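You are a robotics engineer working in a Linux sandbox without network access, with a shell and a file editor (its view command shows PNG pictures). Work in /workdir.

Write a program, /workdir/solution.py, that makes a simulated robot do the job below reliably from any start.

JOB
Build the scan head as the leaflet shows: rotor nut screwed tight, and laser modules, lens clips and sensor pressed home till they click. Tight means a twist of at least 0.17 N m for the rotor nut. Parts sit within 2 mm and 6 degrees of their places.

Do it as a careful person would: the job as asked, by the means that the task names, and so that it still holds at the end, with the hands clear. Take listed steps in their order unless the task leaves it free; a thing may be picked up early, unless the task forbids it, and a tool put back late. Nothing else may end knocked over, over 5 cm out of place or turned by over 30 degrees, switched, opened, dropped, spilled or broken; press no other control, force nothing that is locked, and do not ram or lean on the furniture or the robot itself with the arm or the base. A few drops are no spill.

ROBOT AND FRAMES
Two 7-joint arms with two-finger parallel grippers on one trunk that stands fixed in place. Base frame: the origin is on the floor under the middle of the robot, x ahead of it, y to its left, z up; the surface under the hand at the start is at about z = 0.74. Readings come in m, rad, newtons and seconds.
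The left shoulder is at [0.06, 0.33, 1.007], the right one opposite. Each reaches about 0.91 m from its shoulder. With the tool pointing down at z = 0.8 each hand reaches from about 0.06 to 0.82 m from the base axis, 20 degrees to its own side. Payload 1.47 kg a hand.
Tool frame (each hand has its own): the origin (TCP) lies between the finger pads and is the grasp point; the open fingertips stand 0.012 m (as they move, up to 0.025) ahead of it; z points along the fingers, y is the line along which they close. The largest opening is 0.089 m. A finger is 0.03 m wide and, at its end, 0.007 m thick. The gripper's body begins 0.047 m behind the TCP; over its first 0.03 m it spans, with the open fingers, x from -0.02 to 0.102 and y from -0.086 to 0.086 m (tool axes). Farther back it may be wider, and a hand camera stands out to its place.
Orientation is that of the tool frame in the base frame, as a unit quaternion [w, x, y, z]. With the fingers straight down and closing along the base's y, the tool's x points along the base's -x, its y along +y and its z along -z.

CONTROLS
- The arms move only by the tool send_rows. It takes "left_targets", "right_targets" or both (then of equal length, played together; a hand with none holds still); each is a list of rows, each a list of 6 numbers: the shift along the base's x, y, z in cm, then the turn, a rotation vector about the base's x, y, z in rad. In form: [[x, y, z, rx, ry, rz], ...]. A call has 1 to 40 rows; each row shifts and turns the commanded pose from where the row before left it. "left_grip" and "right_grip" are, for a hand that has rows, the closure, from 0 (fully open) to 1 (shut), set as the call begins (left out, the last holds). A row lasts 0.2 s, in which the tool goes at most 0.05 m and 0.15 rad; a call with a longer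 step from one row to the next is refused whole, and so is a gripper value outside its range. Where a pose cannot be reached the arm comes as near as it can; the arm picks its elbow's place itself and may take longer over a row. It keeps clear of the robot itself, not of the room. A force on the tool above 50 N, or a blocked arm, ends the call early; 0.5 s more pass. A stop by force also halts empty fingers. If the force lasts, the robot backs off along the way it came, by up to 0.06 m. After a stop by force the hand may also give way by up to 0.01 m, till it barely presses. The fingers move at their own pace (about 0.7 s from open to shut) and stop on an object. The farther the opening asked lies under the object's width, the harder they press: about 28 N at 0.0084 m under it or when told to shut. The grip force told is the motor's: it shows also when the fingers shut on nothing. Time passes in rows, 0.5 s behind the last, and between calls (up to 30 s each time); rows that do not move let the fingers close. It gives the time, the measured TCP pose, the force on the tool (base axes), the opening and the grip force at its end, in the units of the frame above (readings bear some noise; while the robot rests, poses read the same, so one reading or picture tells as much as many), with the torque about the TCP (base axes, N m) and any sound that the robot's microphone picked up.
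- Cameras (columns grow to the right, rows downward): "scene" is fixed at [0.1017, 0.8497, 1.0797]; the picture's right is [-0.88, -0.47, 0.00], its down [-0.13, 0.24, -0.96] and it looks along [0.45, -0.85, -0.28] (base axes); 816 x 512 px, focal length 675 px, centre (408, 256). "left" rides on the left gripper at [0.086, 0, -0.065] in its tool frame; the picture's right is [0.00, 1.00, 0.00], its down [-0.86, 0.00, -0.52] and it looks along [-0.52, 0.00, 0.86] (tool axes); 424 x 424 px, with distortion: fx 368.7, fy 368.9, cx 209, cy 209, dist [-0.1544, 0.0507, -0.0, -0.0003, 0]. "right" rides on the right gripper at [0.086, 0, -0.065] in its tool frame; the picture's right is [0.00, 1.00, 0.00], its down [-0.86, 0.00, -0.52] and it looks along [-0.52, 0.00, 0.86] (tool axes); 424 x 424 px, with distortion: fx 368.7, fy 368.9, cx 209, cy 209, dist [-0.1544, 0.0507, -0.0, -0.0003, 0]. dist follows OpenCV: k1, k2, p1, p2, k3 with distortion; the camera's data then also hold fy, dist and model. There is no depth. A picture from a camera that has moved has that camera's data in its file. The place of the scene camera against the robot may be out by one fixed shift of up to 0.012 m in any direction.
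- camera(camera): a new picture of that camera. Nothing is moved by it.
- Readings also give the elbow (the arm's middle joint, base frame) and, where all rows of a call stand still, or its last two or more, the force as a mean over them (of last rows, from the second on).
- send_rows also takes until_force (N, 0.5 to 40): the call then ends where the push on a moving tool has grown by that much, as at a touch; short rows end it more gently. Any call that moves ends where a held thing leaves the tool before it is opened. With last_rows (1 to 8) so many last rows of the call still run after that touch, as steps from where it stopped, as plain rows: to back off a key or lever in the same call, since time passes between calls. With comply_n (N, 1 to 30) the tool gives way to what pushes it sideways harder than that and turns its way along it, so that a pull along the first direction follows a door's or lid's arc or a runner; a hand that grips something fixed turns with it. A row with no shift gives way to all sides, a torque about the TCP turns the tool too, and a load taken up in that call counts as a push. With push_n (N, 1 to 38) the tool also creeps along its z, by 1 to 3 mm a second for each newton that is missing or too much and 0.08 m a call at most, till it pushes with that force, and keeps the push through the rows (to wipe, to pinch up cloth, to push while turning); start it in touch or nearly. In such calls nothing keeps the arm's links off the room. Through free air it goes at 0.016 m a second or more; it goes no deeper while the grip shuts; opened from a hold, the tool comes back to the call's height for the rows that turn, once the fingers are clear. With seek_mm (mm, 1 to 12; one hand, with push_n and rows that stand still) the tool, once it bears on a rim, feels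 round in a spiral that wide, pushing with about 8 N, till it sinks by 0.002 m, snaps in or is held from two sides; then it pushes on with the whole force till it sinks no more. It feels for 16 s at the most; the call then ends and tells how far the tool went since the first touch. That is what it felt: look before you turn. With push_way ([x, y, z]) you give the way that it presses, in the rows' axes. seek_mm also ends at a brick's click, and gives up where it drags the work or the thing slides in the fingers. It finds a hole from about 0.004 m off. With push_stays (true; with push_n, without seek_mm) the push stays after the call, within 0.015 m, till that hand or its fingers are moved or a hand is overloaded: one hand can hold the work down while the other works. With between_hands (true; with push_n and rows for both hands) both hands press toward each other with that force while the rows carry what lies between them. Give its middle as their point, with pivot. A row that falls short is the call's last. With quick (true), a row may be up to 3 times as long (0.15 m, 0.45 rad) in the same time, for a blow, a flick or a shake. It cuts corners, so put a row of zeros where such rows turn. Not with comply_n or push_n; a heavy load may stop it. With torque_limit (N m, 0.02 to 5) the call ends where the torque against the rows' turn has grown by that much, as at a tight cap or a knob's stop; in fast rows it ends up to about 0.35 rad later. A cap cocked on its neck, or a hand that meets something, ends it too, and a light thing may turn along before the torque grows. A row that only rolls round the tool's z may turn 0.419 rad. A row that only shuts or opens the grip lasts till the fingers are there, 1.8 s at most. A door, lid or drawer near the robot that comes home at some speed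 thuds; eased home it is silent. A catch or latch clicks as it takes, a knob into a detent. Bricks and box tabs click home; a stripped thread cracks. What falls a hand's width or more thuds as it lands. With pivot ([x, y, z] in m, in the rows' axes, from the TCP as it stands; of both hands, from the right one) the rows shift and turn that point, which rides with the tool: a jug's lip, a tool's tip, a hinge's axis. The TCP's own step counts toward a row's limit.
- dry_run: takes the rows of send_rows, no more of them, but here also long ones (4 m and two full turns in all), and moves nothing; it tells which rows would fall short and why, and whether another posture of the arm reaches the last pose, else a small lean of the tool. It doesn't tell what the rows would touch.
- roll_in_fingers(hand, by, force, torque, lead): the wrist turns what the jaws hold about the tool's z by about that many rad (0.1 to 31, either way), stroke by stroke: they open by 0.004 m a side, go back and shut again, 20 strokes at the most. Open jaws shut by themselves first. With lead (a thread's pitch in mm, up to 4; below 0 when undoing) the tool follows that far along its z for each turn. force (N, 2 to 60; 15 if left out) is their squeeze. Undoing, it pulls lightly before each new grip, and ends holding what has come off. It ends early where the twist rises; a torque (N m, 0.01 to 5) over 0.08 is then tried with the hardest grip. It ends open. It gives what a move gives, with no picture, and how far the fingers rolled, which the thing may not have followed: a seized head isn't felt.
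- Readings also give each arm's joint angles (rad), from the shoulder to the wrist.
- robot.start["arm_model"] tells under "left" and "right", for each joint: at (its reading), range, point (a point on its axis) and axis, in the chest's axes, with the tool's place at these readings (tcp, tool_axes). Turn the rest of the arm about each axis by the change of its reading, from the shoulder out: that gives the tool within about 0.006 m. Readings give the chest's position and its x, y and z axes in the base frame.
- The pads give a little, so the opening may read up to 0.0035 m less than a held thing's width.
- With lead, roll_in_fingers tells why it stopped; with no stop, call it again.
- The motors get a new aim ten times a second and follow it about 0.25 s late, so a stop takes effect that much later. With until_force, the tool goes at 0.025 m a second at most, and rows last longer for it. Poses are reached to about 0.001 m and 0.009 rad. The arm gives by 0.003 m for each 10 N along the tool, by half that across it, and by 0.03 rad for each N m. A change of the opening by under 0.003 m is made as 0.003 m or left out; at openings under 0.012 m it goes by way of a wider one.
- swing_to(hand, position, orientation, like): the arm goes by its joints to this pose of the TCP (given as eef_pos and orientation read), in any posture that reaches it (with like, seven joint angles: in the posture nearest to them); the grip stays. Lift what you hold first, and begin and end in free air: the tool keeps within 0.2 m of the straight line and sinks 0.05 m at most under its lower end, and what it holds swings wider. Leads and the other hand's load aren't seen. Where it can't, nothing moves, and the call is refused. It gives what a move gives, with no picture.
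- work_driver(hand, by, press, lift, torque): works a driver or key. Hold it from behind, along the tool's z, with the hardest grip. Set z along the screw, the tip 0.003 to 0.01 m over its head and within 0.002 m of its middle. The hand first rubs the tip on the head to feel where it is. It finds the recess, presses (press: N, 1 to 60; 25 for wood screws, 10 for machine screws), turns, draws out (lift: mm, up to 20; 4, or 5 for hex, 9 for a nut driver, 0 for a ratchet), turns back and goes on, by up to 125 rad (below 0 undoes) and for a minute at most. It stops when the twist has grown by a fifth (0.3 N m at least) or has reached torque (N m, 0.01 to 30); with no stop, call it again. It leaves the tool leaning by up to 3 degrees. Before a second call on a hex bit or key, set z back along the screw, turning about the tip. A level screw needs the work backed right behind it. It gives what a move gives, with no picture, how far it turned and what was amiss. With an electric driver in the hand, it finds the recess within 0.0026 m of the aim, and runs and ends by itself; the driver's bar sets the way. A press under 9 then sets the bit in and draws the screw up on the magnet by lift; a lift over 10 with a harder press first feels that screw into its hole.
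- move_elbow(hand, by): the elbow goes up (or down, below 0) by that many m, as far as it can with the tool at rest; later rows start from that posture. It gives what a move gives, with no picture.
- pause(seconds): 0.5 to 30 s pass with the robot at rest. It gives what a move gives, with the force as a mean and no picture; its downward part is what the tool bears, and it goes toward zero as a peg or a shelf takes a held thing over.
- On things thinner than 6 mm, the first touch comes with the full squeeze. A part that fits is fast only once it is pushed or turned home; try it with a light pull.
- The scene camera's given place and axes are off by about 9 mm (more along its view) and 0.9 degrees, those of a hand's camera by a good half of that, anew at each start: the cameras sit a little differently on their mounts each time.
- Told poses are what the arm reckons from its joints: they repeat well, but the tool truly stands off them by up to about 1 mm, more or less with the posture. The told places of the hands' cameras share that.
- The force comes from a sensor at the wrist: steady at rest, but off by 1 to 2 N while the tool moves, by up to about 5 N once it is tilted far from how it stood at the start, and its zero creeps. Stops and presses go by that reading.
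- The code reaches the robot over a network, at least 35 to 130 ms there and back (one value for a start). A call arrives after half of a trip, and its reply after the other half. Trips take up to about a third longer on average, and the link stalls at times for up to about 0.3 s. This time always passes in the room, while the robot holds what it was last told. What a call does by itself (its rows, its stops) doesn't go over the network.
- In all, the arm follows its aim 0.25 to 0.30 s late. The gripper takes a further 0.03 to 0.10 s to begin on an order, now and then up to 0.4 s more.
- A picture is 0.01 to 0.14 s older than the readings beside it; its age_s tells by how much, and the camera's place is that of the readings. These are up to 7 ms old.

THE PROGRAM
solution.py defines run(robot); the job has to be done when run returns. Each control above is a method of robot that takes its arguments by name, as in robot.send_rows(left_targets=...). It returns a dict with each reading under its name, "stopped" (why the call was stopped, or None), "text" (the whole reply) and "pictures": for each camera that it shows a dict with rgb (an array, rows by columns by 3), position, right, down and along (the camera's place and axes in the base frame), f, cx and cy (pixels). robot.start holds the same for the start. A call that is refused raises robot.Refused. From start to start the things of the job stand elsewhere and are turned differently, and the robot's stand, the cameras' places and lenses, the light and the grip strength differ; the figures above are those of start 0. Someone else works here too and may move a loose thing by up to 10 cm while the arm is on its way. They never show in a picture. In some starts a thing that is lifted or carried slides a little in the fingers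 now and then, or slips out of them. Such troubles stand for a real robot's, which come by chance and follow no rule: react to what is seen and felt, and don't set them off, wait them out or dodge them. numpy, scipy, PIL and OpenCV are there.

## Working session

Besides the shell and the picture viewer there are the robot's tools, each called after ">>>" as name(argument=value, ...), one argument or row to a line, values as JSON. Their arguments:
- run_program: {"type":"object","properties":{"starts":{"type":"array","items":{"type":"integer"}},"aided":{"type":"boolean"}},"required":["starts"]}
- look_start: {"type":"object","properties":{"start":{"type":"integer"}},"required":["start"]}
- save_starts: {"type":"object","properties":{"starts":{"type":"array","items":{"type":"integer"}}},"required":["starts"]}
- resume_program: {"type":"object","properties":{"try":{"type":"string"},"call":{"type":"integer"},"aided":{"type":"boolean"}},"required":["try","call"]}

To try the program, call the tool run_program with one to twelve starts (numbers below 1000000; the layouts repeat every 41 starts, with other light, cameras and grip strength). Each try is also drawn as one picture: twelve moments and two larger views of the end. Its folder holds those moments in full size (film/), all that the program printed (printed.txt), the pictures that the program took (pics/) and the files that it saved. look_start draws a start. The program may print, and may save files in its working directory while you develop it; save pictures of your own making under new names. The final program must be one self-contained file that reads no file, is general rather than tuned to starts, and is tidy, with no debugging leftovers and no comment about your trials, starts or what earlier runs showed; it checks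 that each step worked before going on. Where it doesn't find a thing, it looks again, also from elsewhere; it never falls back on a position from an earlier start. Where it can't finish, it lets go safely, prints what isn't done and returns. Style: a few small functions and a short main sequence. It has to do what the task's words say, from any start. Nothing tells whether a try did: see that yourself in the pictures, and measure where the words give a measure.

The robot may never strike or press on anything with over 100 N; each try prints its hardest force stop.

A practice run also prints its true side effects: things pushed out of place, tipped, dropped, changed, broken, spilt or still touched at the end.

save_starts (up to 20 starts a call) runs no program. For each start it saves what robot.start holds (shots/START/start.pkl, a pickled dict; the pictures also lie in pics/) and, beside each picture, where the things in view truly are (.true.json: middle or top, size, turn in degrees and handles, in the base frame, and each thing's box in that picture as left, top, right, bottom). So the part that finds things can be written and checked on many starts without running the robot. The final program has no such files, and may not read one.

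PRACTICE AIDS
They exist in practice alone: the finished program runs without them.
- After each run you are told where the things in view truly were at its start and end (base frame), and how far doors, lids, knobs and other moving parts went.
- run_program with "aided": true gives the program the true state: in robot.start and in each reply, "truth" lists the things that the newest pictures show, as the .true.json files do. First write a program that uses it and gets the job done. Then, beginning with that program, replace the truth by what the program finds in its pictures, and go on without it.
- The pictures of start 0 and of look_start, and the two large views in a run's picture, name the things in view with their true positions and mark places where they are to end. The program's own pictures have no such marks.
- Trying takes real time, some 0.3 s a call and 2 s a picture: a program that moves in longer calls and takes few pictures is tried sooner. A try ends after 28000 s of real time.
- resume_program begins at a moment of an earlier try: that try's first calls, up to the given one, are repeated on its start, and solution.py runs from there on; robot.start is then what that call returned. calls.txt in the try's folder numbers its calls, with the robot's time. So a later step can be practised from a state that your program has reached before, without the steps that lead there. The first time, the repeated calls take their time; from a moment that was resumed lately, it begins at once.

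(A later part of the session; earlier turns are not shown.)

```bash
cd /workdir/dev; cat src/a_base.py src/b_shapes.py src/c_sight.py
```

```text
"""Builds the scan head: mirrors, collimators, lasers, rotor, long lens, clips and sensor.

Every part is found by fitting its shape to the hand cameras' pictures, stood upright if it
lies, lined up with its place by sight, and put in by feel. Poses are 4 x 4 matrices in the
base frame, in m; shapes are drawn in mm.
"""
from contextlib import suppress
from dataclasses import dataclass
from functools import cache
from itertools import product

import cv2
import numpy as np
from numpy.linalg import inv, norm
from scipy.optimize import least_squares
from scipy.spatial.transform import Rotation

MM = 0.001
X, Y, Z = np.eye(3)


class Trouble(Exception):
    """A step did not work out."""


class Lost(Exception):
    """The job can't be finished."""


class NoWay(Trouble):
    """The arm can't get there."""


# ---------------------------------------------------------------- geometry

def rot(vector):
    return Rotation.from_rotvec(vector).as_matrix()


def rotvec(matrix):
    return Rotation.from_matrix(matrix).as_rotvec()


def pose(position=(0, 0, 0), rotation=np.eye(3)):
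    T = np.eye(4)
    T[:3, :3], T[:3, 3] = rotation, position
    return T


def spin(degrees):
    return pose(rotation=rot(Z * np.radians(degrees)))


def raised(T, height):
    return pose(Z * height) @ T


def apply(T, points):
    return points @ T[:3, :3].T + T[:3, 3]


def unit(v):
    return v / np.maximum(norm(v, axis=-1, keepdims=True), 1e-12)


def nudged(T, twist):
    """T shifted and turned about its own origin, both in the outer frame's axes."""
    return pose(T[:3, 3] + twist[:3], rot(twist[3:]) @ T[:3, :3])


def offset(A, B):
    """The twist that nudges B into A."""
    return np.r_[A[:3, 3] - B[:3, 3], rotvec(A[:3, :3] @ B[:3, :3].T)]


def align(a, b):
    """The least turn that takes the direction a to b."""
    axis = np.cross(a, b)
    return rot((unit(axis) if norm(axis) > 1e-9 else X) * np.arctan2(norm(axis), a @ b))


DOWN = np.diag([-1.0, 1.0, -1.0])
MOUNT = pose([0.086, 0, -0.065], rot(-Y * 0.5446) @ rot(Z * np.pi / 2))


# ---------------------------------------------------------------- shapes

BENCH, PLATE, WHITE, BLACK, RED, METAL, BRASS, SHINY, GREY = range(9)
TONES = np.array([  # colour under the room's amber light: of a side, and of a top
    [(205, 88, 30), (205, 88, 30)], [(190, 80, 35), (255, 190, 95)],
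    [(215, 105, 52), (250, 190, 95)], [(50, 12, 14), (85, 25, 22)],
    [(175, 8, 12), (250, 25, 45)], [(220, 115, 45), (220, 115, 45)],
    [(200, 100, 35), (255, 180, 110)], [(255, 255, 255), (255, 255, 255)], [(60, 12, 12), (135, 38, 22)]], float)
UPRIGHT = (0, 2, 1)  # axes for an outline that is drawn in x and z


def prism(outline, low, high, material, axes=(0, 1, 2)):
    """A convex piece: two rings of corners and a material."""
    rings = np.zeros((2, len(outline), 3))
    rings[..., axes[:2]] = outline
    rings[..., axes[2]] = [[low], [high]]
    return rings * MM, material


def mirrored(*right_half):
    """The outline that has these corners and their mirror images in x."""
    half = np.array(right_half, float)
    return np.vstack([half, half[::-1] * (-1, 1)])


def box(x0, x1, y0, y1, z0, z1, material=BLACK):
    return prism([(x0, y0), (x1, y0), (x1, y1), (x0, y1)], z0, z1, material)


def disc(radius, corners=20, at=(0, 0)):
    angles = np.arange(corners) * 2 * np.pi / corners
    return np.c_[np.cos(angles), np.sin(angles)] * radius + at


def grown(outline, by):
    along = unit(np.roll(outline, -1, 0) - outline)
    out = np.c_[along[:, 1], -along[:, 0]]
    before = np.roll(out, 1, 0)
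    return outline + by * (out + before) / (1 + (out * before).sum(1))[:, None]


def placed(pieces, T):
    return [(apply(T, rings), material) for rings, material in pieces]


def socket(outline):
    inner, outer = grown(outline, 0.43), grown(outline, 3.8)
    return [prism([inner[i - 1], outer[i - 1], outer[i], inner[i]], 0, 7, BLACK)
            for i in range(len(outline))]


class Model:
    """Convex pieces, kept as planes (to cast rays) and as points along their edges."""

    def __init__(self, pieces, spacing=1.5 * MM):
        self.materials = np.array([material for _, material in pieces])
        self.middles = np.array([rings.mean((0, 1)) for rings, _ in pieces])
        self.radii = np.array([norm(r - r.mean((0, 1)), axis=2).max() for r, _ in pieces])
        self.hulls = [rings.reshape(-1, 3) for rings, _ in pieces]
        self.corners = np.vstack(self.hulls)
        self.planes, starts, ends = [], [], []
        for middle, ((a, b), _) in zip(self.middles, pieces):
            cap = np.cross(a[1] - a[0], a[2] - a[0])
            normals = unit(np.vstack([np.cross(np.roll(a, -1, 0) - a, b - a), cap, cap]))
            on = np.vstack([a, a[0], b[0]])
            normals *= np.sign(((on - middle) * normals).sum(1))[:, None]
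            self.planes.append(np.c_[normals, (normals * on).sum(1)])
            starts += [a, b, a]
            ends += [np.roll(a, -1, 0), np.roll(b, -1, 0), b]
        starts, runs = np.vstack(starts), np.vstack(ends) - np.vstack(starts)
        counts = (norm(runs, axis=1) / spacing + 0.6).astype(int)
        edge = np.repeat(np.arange(len(runs)), counts)
        share = (np.arange(len(edge)) - (np.cumsum(counts) - counts)[edge] + 0.5) / counts[edge]
        self.points = starts[edge] + runs[edge] * share[:, None]
        self.tangents = unit(runs[edge])


MIRROR_FOOT = mirrored((14, -6), (8, 6))
COLLIMATOR_FOOT = mirrored((12, -6), (12, 6))
LASER_FOOT = mirrored((10, -20), (10, 10.5), (5, 20))
SENSOR_FOOT = mirrored((9, -9), (9, 3), (3, 9))
LENS_BULGE = [(side * x, side * (6.9 + 5 * (1 - (x / 27.8) ** 2)))
              for side in (-1, 1) for x in np.linspace(-27.8, 27.8, 9)]
COLUMNS, SPINDLE = (-135, -85, -35, 15), (105, 62)
BENCH_Z, PLATE_THICKNESS = 0.74, 14 * MM


def seat(x, y, z=0, degrees=0):
    return pose(np.array([x, y, z]) * MM) @ spin(degrees)


@dataclass(eq=False)
class Kind:
    """A sort of part. Its frame stands in the middle of its foot, z up."""
    name: str
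    solids: list       # what the fingers meet
    marks: list        # what only shows
    seats: list        # its places on the plate
    folds: int         # how many turns about z look the same
    rests: list        # the directions that are up when it is laid out
    falls: list        # others that can be up after a fall
    grips: list        # lines to shut the fingers along, those good for fitting first
    fitting: int       # how many of the grips are good for fitting
    bare: float        # mm of its foot that the fingers leave free while fitting
    entry: float       # mm above its place at which it meets the rim or the shaft
    clicks: bool = False

    def __post_init__(self):
        pieces, body, material = self.solids + self.marks, Model(self.solids, MM), self.solids[0][1]
        self.model, self.coarse = Model(pieces), Model(pieces, 3 * MM)
        self.colour = {SHINY: WHITE, GREY: BLACK}.get(material, material)
        self.body, self.outline = body.corners, np.vstack([body.corners, body.points])
        self.middle = (self.body.min(0) + self.body.max(0)) / 2
        self.radius = norm(self.body - self.middle, axis=1).max()

    def resting(self, up, x, y, level, degrees):
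        """Its pose on a level surface, with its middle over x, y."""
        R = rot(Z * np.radians(degrees)) @ align(up, Z)
        return pose([x, y, level - (self.body @ up).min()] - R @ self.middle * (1, 1, 0), R)


MIRROR = Kind(
    "beam mirror", [prism(MIRROR_FOOT, 0, 34, WHITE)],
    [box(-10.9, 10.9, -5.1, -3.1, 34, 34.6), box(-10.4, 10.4, -6.7, -6, 10.7, 31.1),
     box(-8.9, 8.9, -6.8, -6, 12.2, 29.6, METAL),
     *[prism(disc(2.3, 8, (x, 24.5)), 6, 6.8, BLACK, UPRIGHT) for x in (-4, 4)]],
    [seat(x, 45, 0, 45) for x in COLUMNS], 1, [Z], [-Z, Y, -Y], [Y, X, Z], 1, 17, 7)
COLLIMATOR = Kind(
    "collimator lens", [prism(mirrored((12, 0), (12, 31.2), (11.2, 32)), -6, 6, BLACK, UPRIGHT)],
    [prism(disc(8.6, 16, (0, 22)), -6.2, 6.2, METAL, UPRIGHT), prism(disc(7, 16, (0, 22)), -6.3, 6.3, BLACK, UPRIGHT)],
    [seat(x, -10) for x in COLUMNS], 2, [Z], [-Z, Y, X], [X, Y, Z], 1, 16, 7)
LASER = Kind(
    "laser module", [prism(LASER_FOOT, 0, 30, RED), prism(disc(3.1, 12, (0, 22)), 20, 22.8, BRASS, UPRIGHT)],
    [box(-7.9, 7.9, -15, 7, 30, 30.2, WHITE), prism([(-6.5, -6.6), (6.5, -6.6), (0, 5.5)], 30, 30.3, BLACK)],
    [seat(x, -70) for x in COLUMNS], 1, [Z, X, -X], [-Z, Y], [X, Y, Z], 1, 14, 7, True)
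POLYGON = Kind(
    "polygon mirror", [prism(disc(27, 8), 0, 12, SHINY)],
    [prism(disc(19.6, 32), -0.1, 12.2, WHITE), prism(disc(4.3, 16), -0.2, 12.3, BLACK)],
    [seat(*SPINDLE, 13.5)], 8, [Z], [], [rot(Z * np.pi / 8 * k) @ X for k in (1, 3, 5, 7)], 4, 2, 32)
AROUND = [rot(Z * np.pi / 6 * k) @ X for k in range(6)]
RING = Kind(
    "clamp ring", [prism(disc(13.1, 24), 0, 7.7, GREY)], [prism(disc(4.5, 16), -0.1, 7.8, BLACK)],
    [seat(*SPINDLE, 25.5)], 12, [Z], [X], AROUND + [Z], 6, 1.5, 20)
NUT = Kind(
    "rotor nut", [prism(disc(11.7, 24), 0, 16, WHITE)], [prism(disc(4.5, 16), -0.1, 16.1, BLACK)],
    [seat(*SPINDLE, 33.5)], 12, [Z], [X], AROUND + [Z], 6, 3, 12)
LENS = Kind(
    "long scan lens", [box(-45, 45, -6.9, 6.9, 0, 26, WHITE), prism(LENS_BULGE, 0, 26, WHITE)], [],
    [seat(100, -22)], 2, [Z], [Y], [Y, Z], 1, 9, 25.6)
CLIP = Kind(
    "lens clip", [box(-7, 7, -15, 15, 13.9, 17.8, RED), *[box(-7, 7, y, y + 3.3, 0, 13.9, RED) for y in (-15, 11.7)]], [],
    [seat(x, -22, 12.1) for x in (60, 140)], 2, [Z, X], [-Z, Y], [Y, X], 1, 11.7, 13.5, True)
SENSOR = Kind(
    "sensor", [prism(SENSOR_FOOT, 0, 30, WHITE)],
    [box(-1.7, 1.7, 9, 9.7, 13, 26), prism([(-4.8, -4.8), (4.8, -4.8), (0, 5.5)], 30, 30.3, BLACK)],
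    [seat(143, -82)], 1, [Z, X, -X], [-Z, Y], [X, Y, Z], 2, 14, 7, True)
KINDS = [MIRROR, COLLIMATOR, LASER, POLYGON, RING, NUT, LENS, CLIP, SENSOR]  # the leaflet's order


def plate_model():
    pieces = [box(-164.2, 164.2, -104.2, 104.2, -14, 0, PLATE),
              prism(disc(19.9, 32, SPINDLE), 0, 13.4, BLACK), prism(disc(4, 12, SPINDLE), 13.4, 45.5, METAL)]
    for kind, foot in ((MIRROR, MIRROR_FOOT), (COLLIMATOR, COLLIMATOR_FOOT),
                       (LASER, LASER_FOOT), (SENSOR, SENSOR_FOOT)):
        for place in kind.seats:
            pieces += placed(socket(foot), place)
    bracket = [box(45.45, 50.3, -11.4, 11.4, 0, 25.6)]
    for s in (-1, 1):
        bracket += [box(29.7, 50.3, s * 7.3, s * 11.4, 0, 25.6),
                    *[box(x, x + 2.7, s * 11.4, s * 14.2, 0, 22.8) for x in (29.7, 47.6)]]
    return Model(pieces + placed(bracket, LENS.seats[0]) + placed(bracket, LENS.seats[0] @ spin(180)), 2 * MM)


BASE_PLATE = plate_model()


def leaning_card(x0, x1, y):
    """The room that a leaflet on its stand takes, in slices, from its lower edge back."""
    return [box(x0, x1, y + d, y + d + 10, -14, min(1.75 * d + 8, 255)) for d in range(0, 170, 10)]


LEAFLET = Model(leaning_card(-215, 215, -2), 1)
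FURNITURE = Model([  # what stands fixed round the plate: a tray, a rig, another leaflet, the next table's work
    box(368, 492, -62, 62, -14, 22), box(512, 800, -100, 100, -14, 250), *leaning_card(365, 800, 190),
    box(-540, -460, -40, 170, -14, 50), box(-800, -540, -200, 400, -14, 200)], 1)


def fingertip(width):
    """How far ahead of the TCP the fingers end at this opening."""
    return np.sqrt(0.055 ** 2 - (width - 0.018) ** 2 / 4) - 0.030


def hand_pieces(width, gap=0):
    """Boxes round the hand as it opens from this width by a gap a side, in the tool frame; fingers first."""
    shut, w, tip = width / MM / 2, (width / 2 + gap) / MM, fingertip(width) / MM
    pieces = []
    for s in (-1, 1):
        pieces += [box(-16, 16, s * shut, s * (w + 7.3), tip - 19, tip),
                   box(-16, 16, s * shut, s * (w + 14), tip - 45, tip - 18)]
    return pieces + [box(-18, 18, -w - 24, w + 24, -60, tip - 40), box(-20, 20, -w - 42, w + 42, -100, tip - 54),
                     box(-38, 38, -54, 54, -150, -77), box(62, 103, -22, 22, -88, -47),
                     box(30, 80, -12, 12, -135, -62), box(-50, 50, -50, 50, -290, -150)]


# ---------------------------------------------------------------- sight

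GAMMA = 2.2


def cast(eye, rays, scene):
    """The depth and the colour that each ray meets in a list of (model, pose)."""
    depth, colour = np.full(len(rays), np.inf), np.tile(TONES[BENCH, 0], (len(rays), 1))
    axis = unit(rays.sum(0))
    fan = norm(rays - axis, axis=1).max(initial=0)
    for model, T in scene:
        origin = (eye - T[:3, 3]) @ T[:3, :3]
        to = model.middles - origin
        far = norm(to, axis=1)
        aside = norm(to - far[:, None] * (axis @ T[:3, :3]), axis=1)
        for piece in np.flatnonzero(aside < 1.2 * model.radii + fan * far):
            ray = np.flatnonzero((rays @ (T[:3, :3] @ to[piece])) ** 2 > far[piece] ** 2 - model.radii[piece] ** 2)
            if len(ray):
                planes, (side, top) = model.planes[piece], TONES[model.materials[piece]]
                normals = planes[:, :3] @ T[:3, :3].T
                slope = normals @ rays[ray].T + 1e-12
                t = (planes[:, 3] - planes[:, :3] @ origin)[:, None] / slope
                entering = np.where(slope < 0, t, -np.inf)
                first, last = entering.max(0), np.where(slope > 0, t, np.inf).min(0)
                hit = (first > 0) & (first < np.minimum(last, depth[ray]))
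                up = np.maximum(normals[entering[:, hit].argmax(0), 2:], 0)
                depth[ray[hit]], colour[ray[hit]] = first[hit], side + up * (top - side)
    return depth, colour


def sample(image, pixels, smooth=cv2.INTER_LINEAR):
    return cv2.remap(image, pixels.astype(np.float32), None, smooth, borderMode=cv2.BORDER_REPLICATE)


class View:
    """A hand camera's picture, free of distortion, with the camera's pose T."""
    SIZE, CENTRE = 464, 231.5

    def __init__(self, picture, width, correction):
        self.f = f = picture["f"]
        lens = np.array([[f, 0, picture["cx"]], [0, picture["fy"], picture["cy"]], [0, 0, 1]])
        ideal = np.array([[f, 0, self.CENTRE], [0, f, self.CENTRE], [0, 0, 1]])
        source = cv2.initUndistortRectifyMap(lens, np.array(picture["dist"], float), None, ideal,
                                             (self.SIZE, self.SIZE), cv2.CV_32FC2)[0]
        light = sample((picture["rgb"].astype(np.float32) / 255) ** GAMMA, source, cv2.INTER_CUBIC)
        self.light = cv2.GaussianBlur(np.maximum(light, 0), (0, 0), 0.6)
        self.rgb = 255 * self.light ** (1 / GAMMA)
        axes = np.array([picture["right"], picture["down"], picture["along"]]).T
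        self.told = pose(picture["position"], rot(rotvec(axes)))
        self.tool, self.T = self.told @ inv(MOUNT), self.told @ correction
        fingers = hand_pieces(width)[:4]
        self.fingers = (Model(fingers, 1), self.tool)
        self.valid = ((source > 2) & (source < len(picture["rgb"]) - 3)).all(2).astype(np.uint8)
        self.open = self.valid.copy()
        for rings, _ in fingers:
            self.blank(self.open, apply(self.tool, rings.reshape(-1, 3)))
        self.bench, self.blurred = self.bench_colour(), {}

    def bench_colour(self):
        """The commonest colour that isn't as pale as the plate or the leaflet."""
        rgb = self.rgb[::4, ::4][self.open[::4, ::4] > 0]
        greens = np.linspace(45, 125, 41)
        votes = np.exp(-np.square((rgb[:, 1, None] - greens) / 8)).sum(0)
        return np.median(rgb[abs(rgb[:, 1] - greens[votes.argmax()]) < 15], axis=0)

    def blank(self, mask, corners):
        cv2.fillConvexPoly(mask, cv2.convexHull(self.project(corners).astype(np.int32)), 0)

    @property
    def eye(self):
        return self.T[:3, 3]

    def project(self, points):
        seen = (points - self.eye) @ self.T[:3, :3]
        return seen[..., :2] / np.maximum(seen[..., 2:], 0.01) * self.f + self.CENTRE

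    def rays(self, pixels):
        return unit(np.insert(pixels - self.CENTRE, 2, self.f, -1)) @ self.T[:3, :3].T

    def shows(self, points, mask):
        """For each point, whether it falls on a set pixel of the mask."""
        u, v = np.moveaxis(np.clip(self.project(points) + 0.5, 0, self.SIZE - 1).astype(int), -1, 0)
        return mask[v, u] > 0

    def slopes(self, distance):
        """The slopes of red and green along the rows and columns, blurred by about a mm at that distance."""
        blur = max(round(self.f * MM / distance), 1)
        if blur not in self.blurred:
            soft = cv2.GaussianBlur(self.rgb[..., :2], (0, 0), blur)
            self.blurred[blur] = np.dstack(np.gradient(soft, axis=(1, 0))) * np.float32(np.hypot(blur, 1.2) / 18)
        return self.blurred[blur]

    def edges(self, model, T, others):
        """The model's edge points that should show: each with its way across the edge, the change
        of colour there, and whether it is shiny, so that the change may go either way."""
        points = apply(T, model.points)
        across = np.cross(unit(points - self.eye), model.tangents @ T[:3, :3].T)
        keep = self.shows(points, self.valid) & (norm(across, axis=1) > 0.3) & (points[:, 2] > BENCH_Z + 2 * MM)
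        points, across = points[keep], unit(across[keep])
        rays = unit(points - self.eye) + across * np.array([-1.6, -0.03, 0.03, 1.6])[:, None, None] / self.f
        depth, colour = cast(self.eye, unit(rays).reshape(-1, 3), [(model, T), self.fingers, *others])
        steps = np.diff(colour.reshape(4, -1, 3), axis=0)
        before, step, after = norm(steps, axis=2)
        keep = abs(depth.reshape(4, -1)[1:3].min(0) - norm(points - self.eye, axis=1)) < 0.5 * MM
        keep &= (step > 45) & (np.maximum(before, after) < 0.45 * step)
        shiny = (colour[:, 2] > 254).reshape(4, -1).any(0)[keep, None]
        hue = unit(np.where(shiny, (2, 2, 1), steps[1, keep]))
        return apply(inv(T), points[keep]), across[keep] @ T[:3, :3], hue, shiny

    def match(self, T, edges, reach):
        """For each edge point: how its place goes with a nudge to T, how far off it is seen, how clearly."""
        points, across, hue = apply(T, edges[0]), edges[1] @ T[:3, :3].T, edges[2][..., None]
        if not len(points):
            return np.zeros((0, 6)), np.zeros(0), np.zeros(0)
        plane = across @ self.T[:3, :2]
        normal, steps = unit(plane)[:, None], np.arange(-reach - 1, reach + 1.01, 0.5)
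        line = self.project(points)[:, None] + normal * steps[:, None]
        profile = sum(sample(self.light, line + k * normal[..., ::-1] * (1, -1), cv2.INTER_CUBIC) for k in (-1, 0, 1)) / 3
        profile /= np.sqrt(profile.mean(1, keepdims=True) + 0.01)
        rise = ((profile[:, 2:] - profile[:, :-2]) @ hue)[..., 0]
        rise = np.where(edges[3], abs(rise), rise)
        left, middle, right, steps = rise[:, :-2], rise[:, 1:-1], rise[:, 2:], steps[2:-2]
        peaks = middle * ((middle >= left) & (middle > right))
        best = np.arange(len(points)), (peaks * np.exp(-0.5 * (steps / reach) ** 2)).argmax(1)
        bend = np.minimum(left[best] + right[best] - 2 * middle[best], -1e-9)
        distance = steps[best[1]] + 0.5 * np.clip((left[best] - right[best]) / bend / 2, -1, 1)
        slope = across * (self.f / ((points - self.eye) @ self.T[:3, 2]) / norm(plane, axis=1))[:, None]
        return np.c_[slope, np.cross(points - T[:3, 3], slope)], distance, np.clip((peaks[best] - 0.015) / 0.045, 0, 1)


@dataclass
class Fit:
    T: np.ndarray
    doubt: np.ndarray  # the covariance of a nudge to T
    expected: int      # how many edge points should show
    share: float       # the share of them that does

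    @property
    def evidence(self):
        return np.sqrt(self.expected) * (self.share - 0.4)


def fit(model, T, views, others, spread, reaches=(5, 3, 2), axes=np.eye(3)):
    """Lays a model's edges on those in the pictures; T may be off by spread, along and about the axes."""
    frame, start = np.kron(np.eye(2), axes), T
    prior = frame @ np.diag(1 / np.square(spread)) @ frame.T
    for count, reach in enumerate(reaches):
        if count % 3 == 0:
            edges = [view.edges(model, T, others) for view in views]
        matches = [view.match(T, its_edges, reach) for view, its_edges in zip(views, edges)]
        slopes, distances, clarity = map(np.concatenate, zip(*matches))
        step = np.zeros(6)
        for tolerance in np.geomspace(reach / 2, reach / 6, 5):
            weighted = slopes.T * clarity / (1 + ((distances - slopes @ step) / tolerance) ** 2)
            doubt = inv(weighted @ slopes + prior)
            step = doubt @ (weighted @ distances + prior @ offset(start, T))
        T = nudged(T, step)
    found = clarity @ (abs(distances - slopes @ step) < 1)
    return Fit(T, doubt, len(clarity), found / max(len(clarity), 1))


def spread(level, height, tilt, turn):
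    """Six doubts from mm across and along z, and degrees of tilt and of turn."""
    return np.r_[np.array([level, level, height]) * MM, np.radians([tilt, tilt, turn])]


def calibrated(sightings, plate):
    """The camera's true seat on the hand and the plate's pose, from (view, fit of the plate) pairs."""
    arm_noise = np.diag(np.square(spread(0.4, 0.4, 0.08, 0.08)))
    plate = pose([*plate[:2, 3], BENCH_Z + PLATE_THICKNESS], align(plate[:3, 2], Z) @ plate[:3, :3])

    def misfit(x):
        correction, moved = nudged(np.eye(4), x[:6]), nudged(plate, x[6:])
        return np.concatenate([x / np.r_[spread(6, 6, 0.6, 0.6), spread(30, 1, 0.05, 5)]] + [
            np.linalg.solve(np.linalg.cholesky(found.doubt + arm_noise),
                            offset(view.told @ correction @ inv(view.T) @ found.T, moved))
            for view, found in sightings])

    x = least_squares(misfit, np.zeros(12), x_scale=MM).x
    return nudged(np.eye(4), x[:6]), nudged(plate, x[6:])
```

```bash
cd /workdir/dev; cat src/d_arm.py src/e_find.py src/f_world.py src/g_plan.py
```

```text
# ---------------------------------------------------------------- arms

OPEN = 0.0888


class Arm:
    """One arm: its readings, its kinematics and its plain moves."""

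    def __init__(self, robot, side):
        self.robot, self.side, self.reply = robot, side, robot.start
        model = robot.start["arm_model"][side]
        chest = pose(robot.start["chest position"], np.array(robot.start["chest axes"]).T)
        self.zero, self.limits = np.array(model["at"]), np.array(model["range"])
        self.pivots, self.axes = apply(chest, np.array(model["point"])), np.array(model["axis"]) @ chest[:3, :3].T
        self.end = chest @ pose(model["tcp"], np.array(model["tool_axes"]).T)
        self.shoulder, self.aim, self.correction = self.pivots[0], self.tool, np.eye(4)
        self.other, self.load, self.parked, self.barred, self.heard = None, None, False, [], ""

    def reading(self, name):
        return np.array(self.reply[f"{self.side}_{name}"])

    @property
    def tool(self):
        turn = Rotation.from_quat(np.roll(self.reading("orientation"), -1))
        return pose(self.reading("eef_pos"), turn.as_matrix())

    @property
    def width(self):
        return float(self.reading("width"))

    def chain(self, joints):
        """For rows of joint angles: the tool's poses, and the joints' places and axes."""
        turns = rot((self.axes * (joints - self.zero)[..., None]).reshape(-1, 3)).reshape(-1, 7, 3, 3)
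        T, pivots, axes = np.tile(np.eye(4), (len(joints), 1, 1)), [], []
        for i, (pivot, axis) in enumerate(zip(self.pivots, self.axes)):
            pivots.append(T[:, :3, :3] @ pivot + T[:, :3, 3])
            axes.append(T[:, :3, :3] @ axis)
            T[:, :3, :3] = T[:, :3, :3] @ turns[:, i]
            T[:, :3, 3] = pivots[-1] - T[:, :3, :3] @ pivot
        return T @ self.end, np.stack(pivots, 1), np.stack(axes, 1)

    def postures(self, goals):
        """An elbow-up posture for each tool pose, the wrist's place in it, and whether it is a good one."""
        out = goals[:, :3, 3] - 0.2 * goals[:, :3, 2] - self.shoulder
        joints = np.tile([0, 0.3, 0, 1.6, 0, 1.2, 0], (len(goals), 1))
        joints[:, 0] = np.arctan2(out[:, 1], out[:, 0]) * self.axes[0, 2]
        roll = self.chain(joints)[0].transpose(0, 2, 1)[:, :3, :3] @ goals[:, :3, :3]
        joints[:, 6] = -np.arctan2(roll[:, 1, 0] - roll[:, 0, 1], roll[:, 0, 0] + roll[:, 1, 1])
        for _ in range(10):
            tools, pivots, axes = self.chain(joints)
            turn = rotvec(goals[:, :3, :3] @ tools[:, :3, :3].transpose(0, 2, 1))
            error = np.c_[goals[:, :3, 3] - tools[:, :3, 3], 0.2 * turn]
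            effect = np.concatenate([np.cross(axes, tools[:, None, :3, 3] - pivots), 0.2 * axes], 2)
            effect[:, 2] = 0  # the upper arm doesn't roll
            step = (effect @ np.linalg.solve(effect.transpose(0, 2, 1) @ effect + 1e-4 * np.eye(6), error[..., None]))[..., 0]
            joints += step / np.maximum(1, abs(step).max(1, keepdims=True) / 0.7)
        joints[:, 6] = (joints[:, 6] + np.pi) % (2 * np.pi) - np.pi
        wrist = pivots[:, 5]
        good = (norm(error, axis=1) < MM) & (norm(wrist - self.shoulder, axis=1) < 0.637) & (wrist[:, 0] > 0.14)
        good &= np.minimum(joints - self.limits[:, 0], self.limits[:, 1] - joints).min(1) > 0.14
        for barred in self.barred:
            good &= abs(joints - barred).max(1) > 0.2
        return joints, wrist, good & (joints[:, 5] > 0.25)

    def call(self, control, **arguments):
        """Uses a control of the robot. Returns why it was stopped, if it was."""
        try:
            self.reply = getattr(self.robot, control)(**arguments)
        except self.robot.Refused as refusal:
            raise NoWay(refusal)
        self.heard += self.reply.get("heard", "")
        return self.reply["stopped"]

    def send(self, path, **options):
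        """Plays tool poses as rows."""
        rows, scale = [], np.repeat([100, 1], 3)
        for T in path:
            row = offset(T, self.aim) * scale
            rows.append(np.r_[row[:3].round(2), row[3:].round(3)])
            self.aim = nudged(self.aim, rows[-1] / scale)
        stopped = self.call("send_rows", **{f"{self.side}_targets": np.array(rows).tolist()}, **options)
        if stopped or "push_n" in options:
            self.aim = self.tool
        return stopped

    def move(self, goal, step=0.04, **options):
        """Goes straight to a pose."""
        way = offset(goal, self.aim)
        count = min(int(max(norm(way[:3]) / step, norm(way[3:]) / 0.1)) + 1, 40)
        return self.send([nudged(self.aim, way * (i + 1) / count) for i in range(count)], **options)

    def grip(self, width):
        self.send([self.aim], **{f"{self.side}_grip": float(np.clip(1 - width / OPEN, 0, 1))})

    def swing(self, goal, joints):
        stopped = self.call("swing_to", hand=self.side, position=goal[:3, 3].tolist(), like=joints.tolist(),
                            orientation=np.roll(Rotation.from_matrix(goal[:3, :3]).as_quat(), 1).tolist())
        self.aim = self.tool if stopped else goal
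        return stopped

    def look(self):
        return View(self.robot.camera(camera=self.side)["pictures"][self.side], self.width, self.correction)


# ---------------------------------------------------------------- telling parts apart

CELL = 3 * MM
GRID = np.stack(np.meshgrid(np.arange(0.1, 1.1, CELL), np.arange(-0.85, 0.75, CELL), BENCH_Z, indexing="ij"), -1)[:, :, 0]


def contrast(rgb, bench=TONES[BENCH, 0]):
    """Red and green against the bench's; the light holds next to no blue."""
    return np.log((rgb[..., :2] + 25) / (bench[:2] + 25))


def morph(image, how, across, along):
    return cv2.morphologyEx(image, how, np.ones((int(along / CELL) | 1, int(across / CELL) | 1), np.uint8))


def find_plate(views):
    """The plate's rough pose, by matching its picture from above."""
    def pattern(green, shown):
        logs = np.log(green + 20) * shown
        return np.float32(logs - shown * cv2.GaussianBlur(logs, (0, 0), 5) / (cv2.GaussianBlur(shown, (0, 0), 5) + 1e-3))

    span, top = np.arange(-70, 71) * CELL, GRID + Z * PLATE_THICKNESS
    seen = sum(pattern(sample(v.rgb, v.project(top))[..., 1], 1.0 * v.shows(top, v.open)) for v in views)
    rays = unit(np.stack(np.meshgrid(span, span, -5, indexing="ij"), -1).reshape(-1, 3))
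    green = cast(5 * Z, rays, [(BASE_PLATE, np.eye(4))])[1][:, 1].reshape(len(span), -1)
    drawn, tries = pattern(cv2.GaussianBlur(green, (0, 0), 0.7), np.ones_like(green)), []
    for degrees in np.arange(-120.0, -59, 2):
        turned = cv2.warpAffine(drawn, cv2.getRotationMatrix2D((70, 70), degrees, 1), drawn.shape)
        scores = cv2.filter2D(seen, -1, turned, borderType=cv2.BORDER_CONSTANT)
        tries.append((scores.max(), pose(top.reshape(-1, 3)[scores.argmax()]) @ spin(degrees)))
    return max(tries, key=lambda t: t[0])[1]


def find_leaflet(views, plate):
    """The pose of the leaflet's stand behind the plate: where a pale sheet is paler than its surround."""
    slope = np.array([0, 0.5, 0.866])
    inside, outside = (np.array(
        [X * x + slope * gap for gap in gaps for x in np.linspace(-0.2, 0.2, 15)]
        + [X * side * (0.21 - gap) + slope * up for gap in gaps for side in (-1, 1) for up in np.linspace(0.02, 0.2, 8)])
        for gaps in ((0.006, 0.012), (-0.004, -0.010)))
    poses = np.array([plate @ seat(x, y, 0, degrees) for x in range(-132, 133, 6)
                      for y in range(220, 300, 4) for degrees in range(-16, 17, 2)])
    scores = 0
    for view in views:
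        pale = np.clip(contrast(view.rgb, view.bench)[..., 1] / 0.4, 0, 1).astype(np.float32)
        a, b = ((poses[:, :3, :3] @ (points - Z * 0.011).T + poses[:, :3, 3:]).transpose(0, 2, 1)
                for points in (inside, outside))
        shown = view.shows(a, view.open) & view.shows(b, view.open)
        scores += ((sample(pale, view.project(a)) - sample(pale, view.project(b))) * shown).sum(1)
    return poses[scores.argmax()]


def blots(view, scene):
    """Spots on the bench that nothing in the scene explains, each with its colour, the largest first."""
    free = view.open.copy()
    for model, T in scene:
        for corners in model.hulls:
            view.blank(free, apply(T, corners))
    shown = view.shows(GRID, cv2.erode(free, np.ones((7, 7), np.uint8)))
    red, green = np.moveaxis(contrast(sample(view.rgb, view.project(GRID)), view.bench), -1, 0) * shown
    bare = cv2.blur(1.0 * shown * (abs(green) < 0.35), (31, 31)) / (cv2.blur(1.0 * shown, (31, 31)) + 0.05)
    found = []
    for material, image, least in ((WHITE, green, 0.25), (RED, red - green, 0.45), (BLACK, -red, 0.38)):
        lines = np.maximum(morph(image, cv2.MORPH_OPEN, 0, 0.13), morph(image, cv2.MORPH_OPEN, 0.13, 0))
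        mask = ((image - np.maximum(lines, 0) > least) & (bare > 0.4)).astype(np.uint8)
        _, labels, stats, _ = cv2.connectedComponentsWithStats(morph(mask, cv2.MORPH_CLOSE, 0.008, 0.008))
        for label in np.flatnonzero((stats[:, 4] > 7) & (stats[:, 4] < 600)):
            middle = GRID[labels == label].mean(0)
            ray = view.eye - middle
            found.append((stats[label, 4], middle + ray / ray[2] * 0.014, material))
    return [blot[1:] for blot in sorted(found, key=lambda blot: -blot[0])]


RESTING = spread(4, 0.6, 0.4, 12)


def slid(view, model, T, slack):
    """Slides a model's edges over the picture by up to slack: its best score, and the pose there."""
    points, across, hue, shiny = view.edges(model, T, [])
    if len(points) < 5:
        return -np.inf, T
    span = np.arange(-slack, slack + MM, 1.8 * MM)
    shifts = np.stack(np.meshgrid(span, span, 0), -1).reshape(-1, 3)
    middle = apply(T, points.mean(0))
    pixels = view.project(apply(T, points))[:, None] + view.project(middle + shifts) - view.project(middle)
    ways = unit(across @ T[:3, :3].T @ view.T[:3, :2])[:, :, None] * hue[:, None, :2]
    rises = sample(view.slopes(norm(middle - view.eye)), pixels) @ ways.reshape(-1, 4, 1).astype(np.float32)
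    scores = (np.clip(np.where(shiny, abs(rises[..., 0]), rises[..., 0]), -0.5, 1) - 0.4).sum(0)
    return scores.max(), pose(shifts[scores.argmax()]) @ T


def guesses(views, spot, kinds, others, level, fallen=False):
    """What may rest at a spot, the likeliest first, as (kind, fit). The last view leads the search."""
    rough = []
    for kind in kinds:
        for up in kind.rests + kind.falls * fallen:
            period = 360 / kind.folds if up[2] else 360
            rough += [(*slid(views[-1], kind.coarse, kind.resting(up, *spot[:2], level, degrees), 0.0162), kind)
                      for degrees in np.arange(0, period, np.degrees(0.0045 / kind.radius))]
    rough.sort(key=lambda guess: -guess[0])
    kept = []
    for score, T, kind in rough:
        if score > max(0.4 * rough[0][0], 1) and len(kept) < 10 and not any(
                kind is its_kind and norm(offset(T, other)[3:]) < 0.5 for its_kind, other in kept):
            kept.append((kind, T))
    found = [(kind, fit(kind.model, T, views, others, RESTING, (4, 3, 2, 2))) for kind, T in kept]
    return sorted(found, key=lambda guess: 0.6 * (max(guess[0].rests @ guess[1].T[2, :3]) < 0.9) - guess[1].evidence)


# ---------------------------------------------------------------- what is where

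@dataclass(eq=False)
class Part:
    kind: Kind
    T: np.ndarray
    place: int = None  # which of its kind's places it has been put in

    @property
    def middle(self):
        return apply(self.T, self.kind.middle)


class Bench:
    """The plate, the leaflet and the parts, as last seen."""

    def __init__(self, plate):
        self.plate, self.parts = plate, []
        self.lost, self.upset = plate[:3, 3], False  # where a part last went missing; whether any may have fallen
        self.leaflets = [plate @ seat(x, 200) for x in (-130, 130)]  # anywhere here, till it has been seen

    def scene(self, without=None):
        return [(BASE_PLATE, self.plate)] + [(p.kind.model, p.T) for p in self.parts if p is not without]

    def furniture(self):
        return [(FURNITURE, self.plate)] + [(LEAFLET, T) for T in self.leaflets]

    def relief(self, without=None):
        return Relief(self.scene(without) + self.furniture())

    def loose(self, kind=None):
        return [p for p in self.parts if p.place is None and kind in (None, p.kind)]

    def near(self, spot, distance):
        return [p for p in self.parts if norm((p.middle - spot)[:2]) < distance]

    def notice(self, view, without=None):
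        """Brings the loose parts up to date with a picture, and adds those that are new in it."""
        for part in self.loose():
            if part is not without and view.shows(apply(part.T, part.kind.body), view.open).all():
                found = fit(part.kind.model, part.T, [view], self.scene(part), RESTING, (4, 3, 2))
                if found.expected > 20 and found.share < 0.4:
                    self.identify(view, part.middle, part.kind.colour, part)
        for spot, colour in blots(view, self.scene() + self.furniture()):
            if apply(inv(self.plate), spot)[1] > -0.2 and not self.near(spot, 0.022):
                self.identify(view, spot, colour)

    def identify(self, view, spot, colour, old=None):
        """Notes the part that a picture shows at a spot, in place of the old note. Returns it, if there is one."""
        kinds = [kind for kind in KINDS if kind.colour == colour]
        for kind, found in guesses([view], spot, kinds, self.scene(old), BENCH_Z, self.upset)[:1]:
            if view.shows(apply(found.T, kind.body), view.open).all() and found.evidence > 1.7:
                self.parts = [p for p in self.parts if p is not old] + [Part(kind, found.T)]
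                return self.parts[-1]

    def lose(self, part):
        self.parts.remove(part)
        self.lost, self.upset = part.middle, True


class Relief:
    """How high things stand over each spot of the bench."""
    CORNER, STEP, SHAPE = np.array([0, -0.9]), 1.5 * MM, (1200, 800)

    def __init__(self, scene):
        self.maps = {0: np.full(self.SHAPE, BENCH_Z, np.float32)}
        hulls = [apply(T, corners) for model, T in scene for corners in model.hulls]
        for corners in sorted(hulls, key=lambda corners: corners[:, 2].max()):
            cv2.fillConvexPoly(self.maps[0], cv2.convexHull(self.cells(corners)), corners[:, 2].max())

    def cells(self, points):
        return ((points[..., :2] - self.CORNER) / self.STEP + 0.5).astype(np.int32)

    def room(self, points, margin):
        """The least height of each set of points over whatever stands within the margin of them."""
        if margin not in self.maps:
            size = 2 * round(margin / self.STEP) + 1
            shape = cv2.MORPH_ELLIPSE if size < 20 else cv2.MORPH_RECT
            self.maps[margin] = cv2.dilate(self.maps[0], cv2.getStructuringElement(shape, (size, size)))
        u, v = np.moveaxis(self.cells(points), -1, 0)
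        under = self.maps[margin][v.clip(0, self.SHAPE[0] - 1), u.clip(0, self.SHAPE[1] - 1)]
        return (points[..., 2] - under).min(-1)


# ---------------------------------------------------------------- choosing holds

GAP = 5 * MM  # between an open finger and the part


@dataclass(eq=False)
class Hold:
    G: np.ndarray  # the tool's pose in the part's frame
    width: float
    cost: float
    fitting: bool


@cache
def hand_points(width, gap=GAP):
    """Points all over the fingers, from shut on this width to open, and over the rest of the hand."""
    def filled(pieces, spacing):
        points = []
        for rings, _ in pieces:
            low, high = rings.min((0, 1)), rings.max((0, 1))
            grid = np.array(list(product(*map(np.linspace, low, high, ((high - low) / spacing + 2).astype(int)))))
            points.append(grid[((grid == low) | (grid == high)).any(1)])
        return np.vstack(points)

    pieces = hand_pieces(width, gap)
    return filled(pieces[:4], 7 * MM), filled(pieces[4:], 22 * MM)


def best_hold(kind, y, z, margins, fitting):
    """The deepest hold with these tool axes that keeps the fingers off each (up, margin) support."""
    x, points = np.cross(y, z), kind.outline
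    low, high = (points @ y).min(), (points @ y).max()
    u, v = np.mgrid[-16:17, -16:17].reshape(2, -1, 1) * MM
    tips = kind.middle + y * ((low + high) / 2 - kind.middle @ y) + u * x + v * z
    depth = np.min([np.minimum((tips @ z)[:, None] - MM - face @ z, 15 * MM - abs((tips @ x)[:, None] - face @ x)).max(1)
                    for face in (points[points @ y < low + 0.6 * MM], points[points @ y > high - 0.6 * MM])], 0)
    worth = depth - 0.2 * abs(u[:, 0]) - 0.01 * v[:, 0]
    for up, margin in margins:
        worth[tips @ up - 16 * MM * abs(x @ up) < (points @ up).min() + margin * MM] = -1
    best = worth.argmax()
    G = pose(tips[best] - z * fingertip(high - low), np.array([x, y, z]).T)
    return Hold(G, round(high - low, 4), 0.6 - 40 * depth[best], fitting) if worth[best] > 2 * MM else None


@cache
def holds(kind):
    """The ways to take a part: to fit it, to carry it as it rests, and to turn it to another rest."""
    found = []
    for number, line in enumerate(kind.grips):
        for y, quarter, degrees in product((line, -line), range(4), (-25, -12, 0, 12, 25, 45)):
            z = rot(y * np.radians(90 * quarter + degrees)) @ (X if abs(y[2]) > 0.5 else -Z)
            ups = [(up, 2) for up in kind.rests + kind.falls if up @ z < -0.4 and abs(up @ y) < 0.1]
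            if number < kind.fitting and z[2] < -0.999:
                found.append(best_hold(kind, y, z, [(Z, kind.bare)], True))
            else:
                found += [best_hold(kind, y, z, [up], False) for up in ups]
            if len(ups) == 2:
                found.append(best_hold(kind, y, z, [(up, 3) for up, _ in ups], False))
    return [hold for hold in found if hold]


def moved(poses, points):
    return points @ poses[:, :3, :3].transpose(0, 2, 1) + poses[:, None, :3, 3]


def hold_costs(arms, kind, poses, relief):
    """For each pose of a part, each arm and each hold: how awkward it is; infinite if it can't be done."""
    costs, tried = np.full((len(poses), len(arms), len(holds(kind))), np.inf), []
    for h, hold in enumerate(holds(kind)):
        tools, (fingers, hand) = poses @ hold.G, hand_points(hold.width)
        which = np.flatnonzero((tools[:, 2, 2] < -0.35) & (abs(tools[:, 2, 1]) < 0.15))
        which = which[relief.room(moved(tools[which], fingers), 1.5 * MM) > 0.3 * MM]
        which = which[relief.room(moved(tools[which], hand), 9 * MM) > 3 * MM]
        tight = relief.room(moved(tools[which], fingers), 4.5 * MM) < 0
        tried += [(p, h, tools[p], hold.cost + 0.7 * t + 0.6 * np.arccos(-tools[p, 2, 2].clip(-1))) for p, t in zip(which, tight)]
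    if tried:
        p, h, tools, cost = map(np.array, zip(*tried))
        for a, arm in enumerate(arms):
            _, wrists, good = arm.postures(tools)
            good &= relief.room(wrists[:, None], 0.06) > 0.06
            costs[p[good], a, h[good]] = cost[good]
    return costs


def spare_poses(kind, plate, relief, seed):
    """Poses in which a part could be left on the bench for a new hold."""
    chance, ups = np.random.default_rng(seed), [Z] * 3 + kind.rests + kind.falls
    spots = apply(plate, chance.uniform((-0.36, -0.155, 0), (0.32, 0.2, 0), (4000, 3)))
    rim = np.insert(np.vstack([disc(kind.radius + 0.008, 12), disc(0.012, 5)]), 2, -0.012, axis=1)
    spots = spots[relief.room(spots[:, None] + rim, 9 * MM) > 0][:300]
    return np.array([kind.resting(ups[chance.integers(len(ups))], x, y, BENCH_Z, chance.uniform(0, 360))
                     for x, y, _ in spots])


@dataclass
class Step:
    arm: Arm
    hold: Hold
    goal: np.ndarray  # where the part is to go
    place: int        # which of its places that is; None for a spot on the bench
    cost: float


def next_step(arms, bench, part):
    """The first move of the easiest way to bring a part into a free place; None if there is no way."""
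    kind, relief = part.kind, bench.relief(part)
    places = [(i, bench.plate @ T @ spin(360 * k / kind.folds)) for i, T in enumerate(kind.seats)
              for k in range(kind.folds) if not any(p.kind is kind and p.place == i for p in bench.parts)]
    numbers, goals = map(list, zip(*places))
    here = hold_costs(arms, kind, part.T[None], relief)[0]
    there = hold_costs(arms, kind, np.array(goals), relief) + [0 if h.fitting else np.inf for h in holds(kind)]
    for seed in range(3):
        if np.isfinite(here + there).any() or np.isinf(here).all():
            break
        spare = spare_poses(kind, bench.plate, relief, seed)
        costs = hold_costs(arms, kind, spare, relief)
        detour = 1.5 + norm(spare[:, :2, 3] - goals[0][:2, 3], axis=1)
        onward = there.min(0)
        for _ in range(3):
            stop = costs + ((costs + onward).min((1, 2)) + detour)[:, None, None]
            onward = np.minimum(onward, stop.min(0))
        numbers, goals, there = numbers + [None] * len(spare), goals + list(spare), np.vstack([there, stop])
    total = here + there + norm(np.array(goals)[:, :2, 3] - part.middle[:2], axis=1)[:, None, None]
    g, a, h = np.unravel_index(total.argmin(), total.shape)
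    return Step(arms[a], holds(kind)[h], goals[g], numbers[g], total.min()) if np.isfinite(total.min()) else None
```

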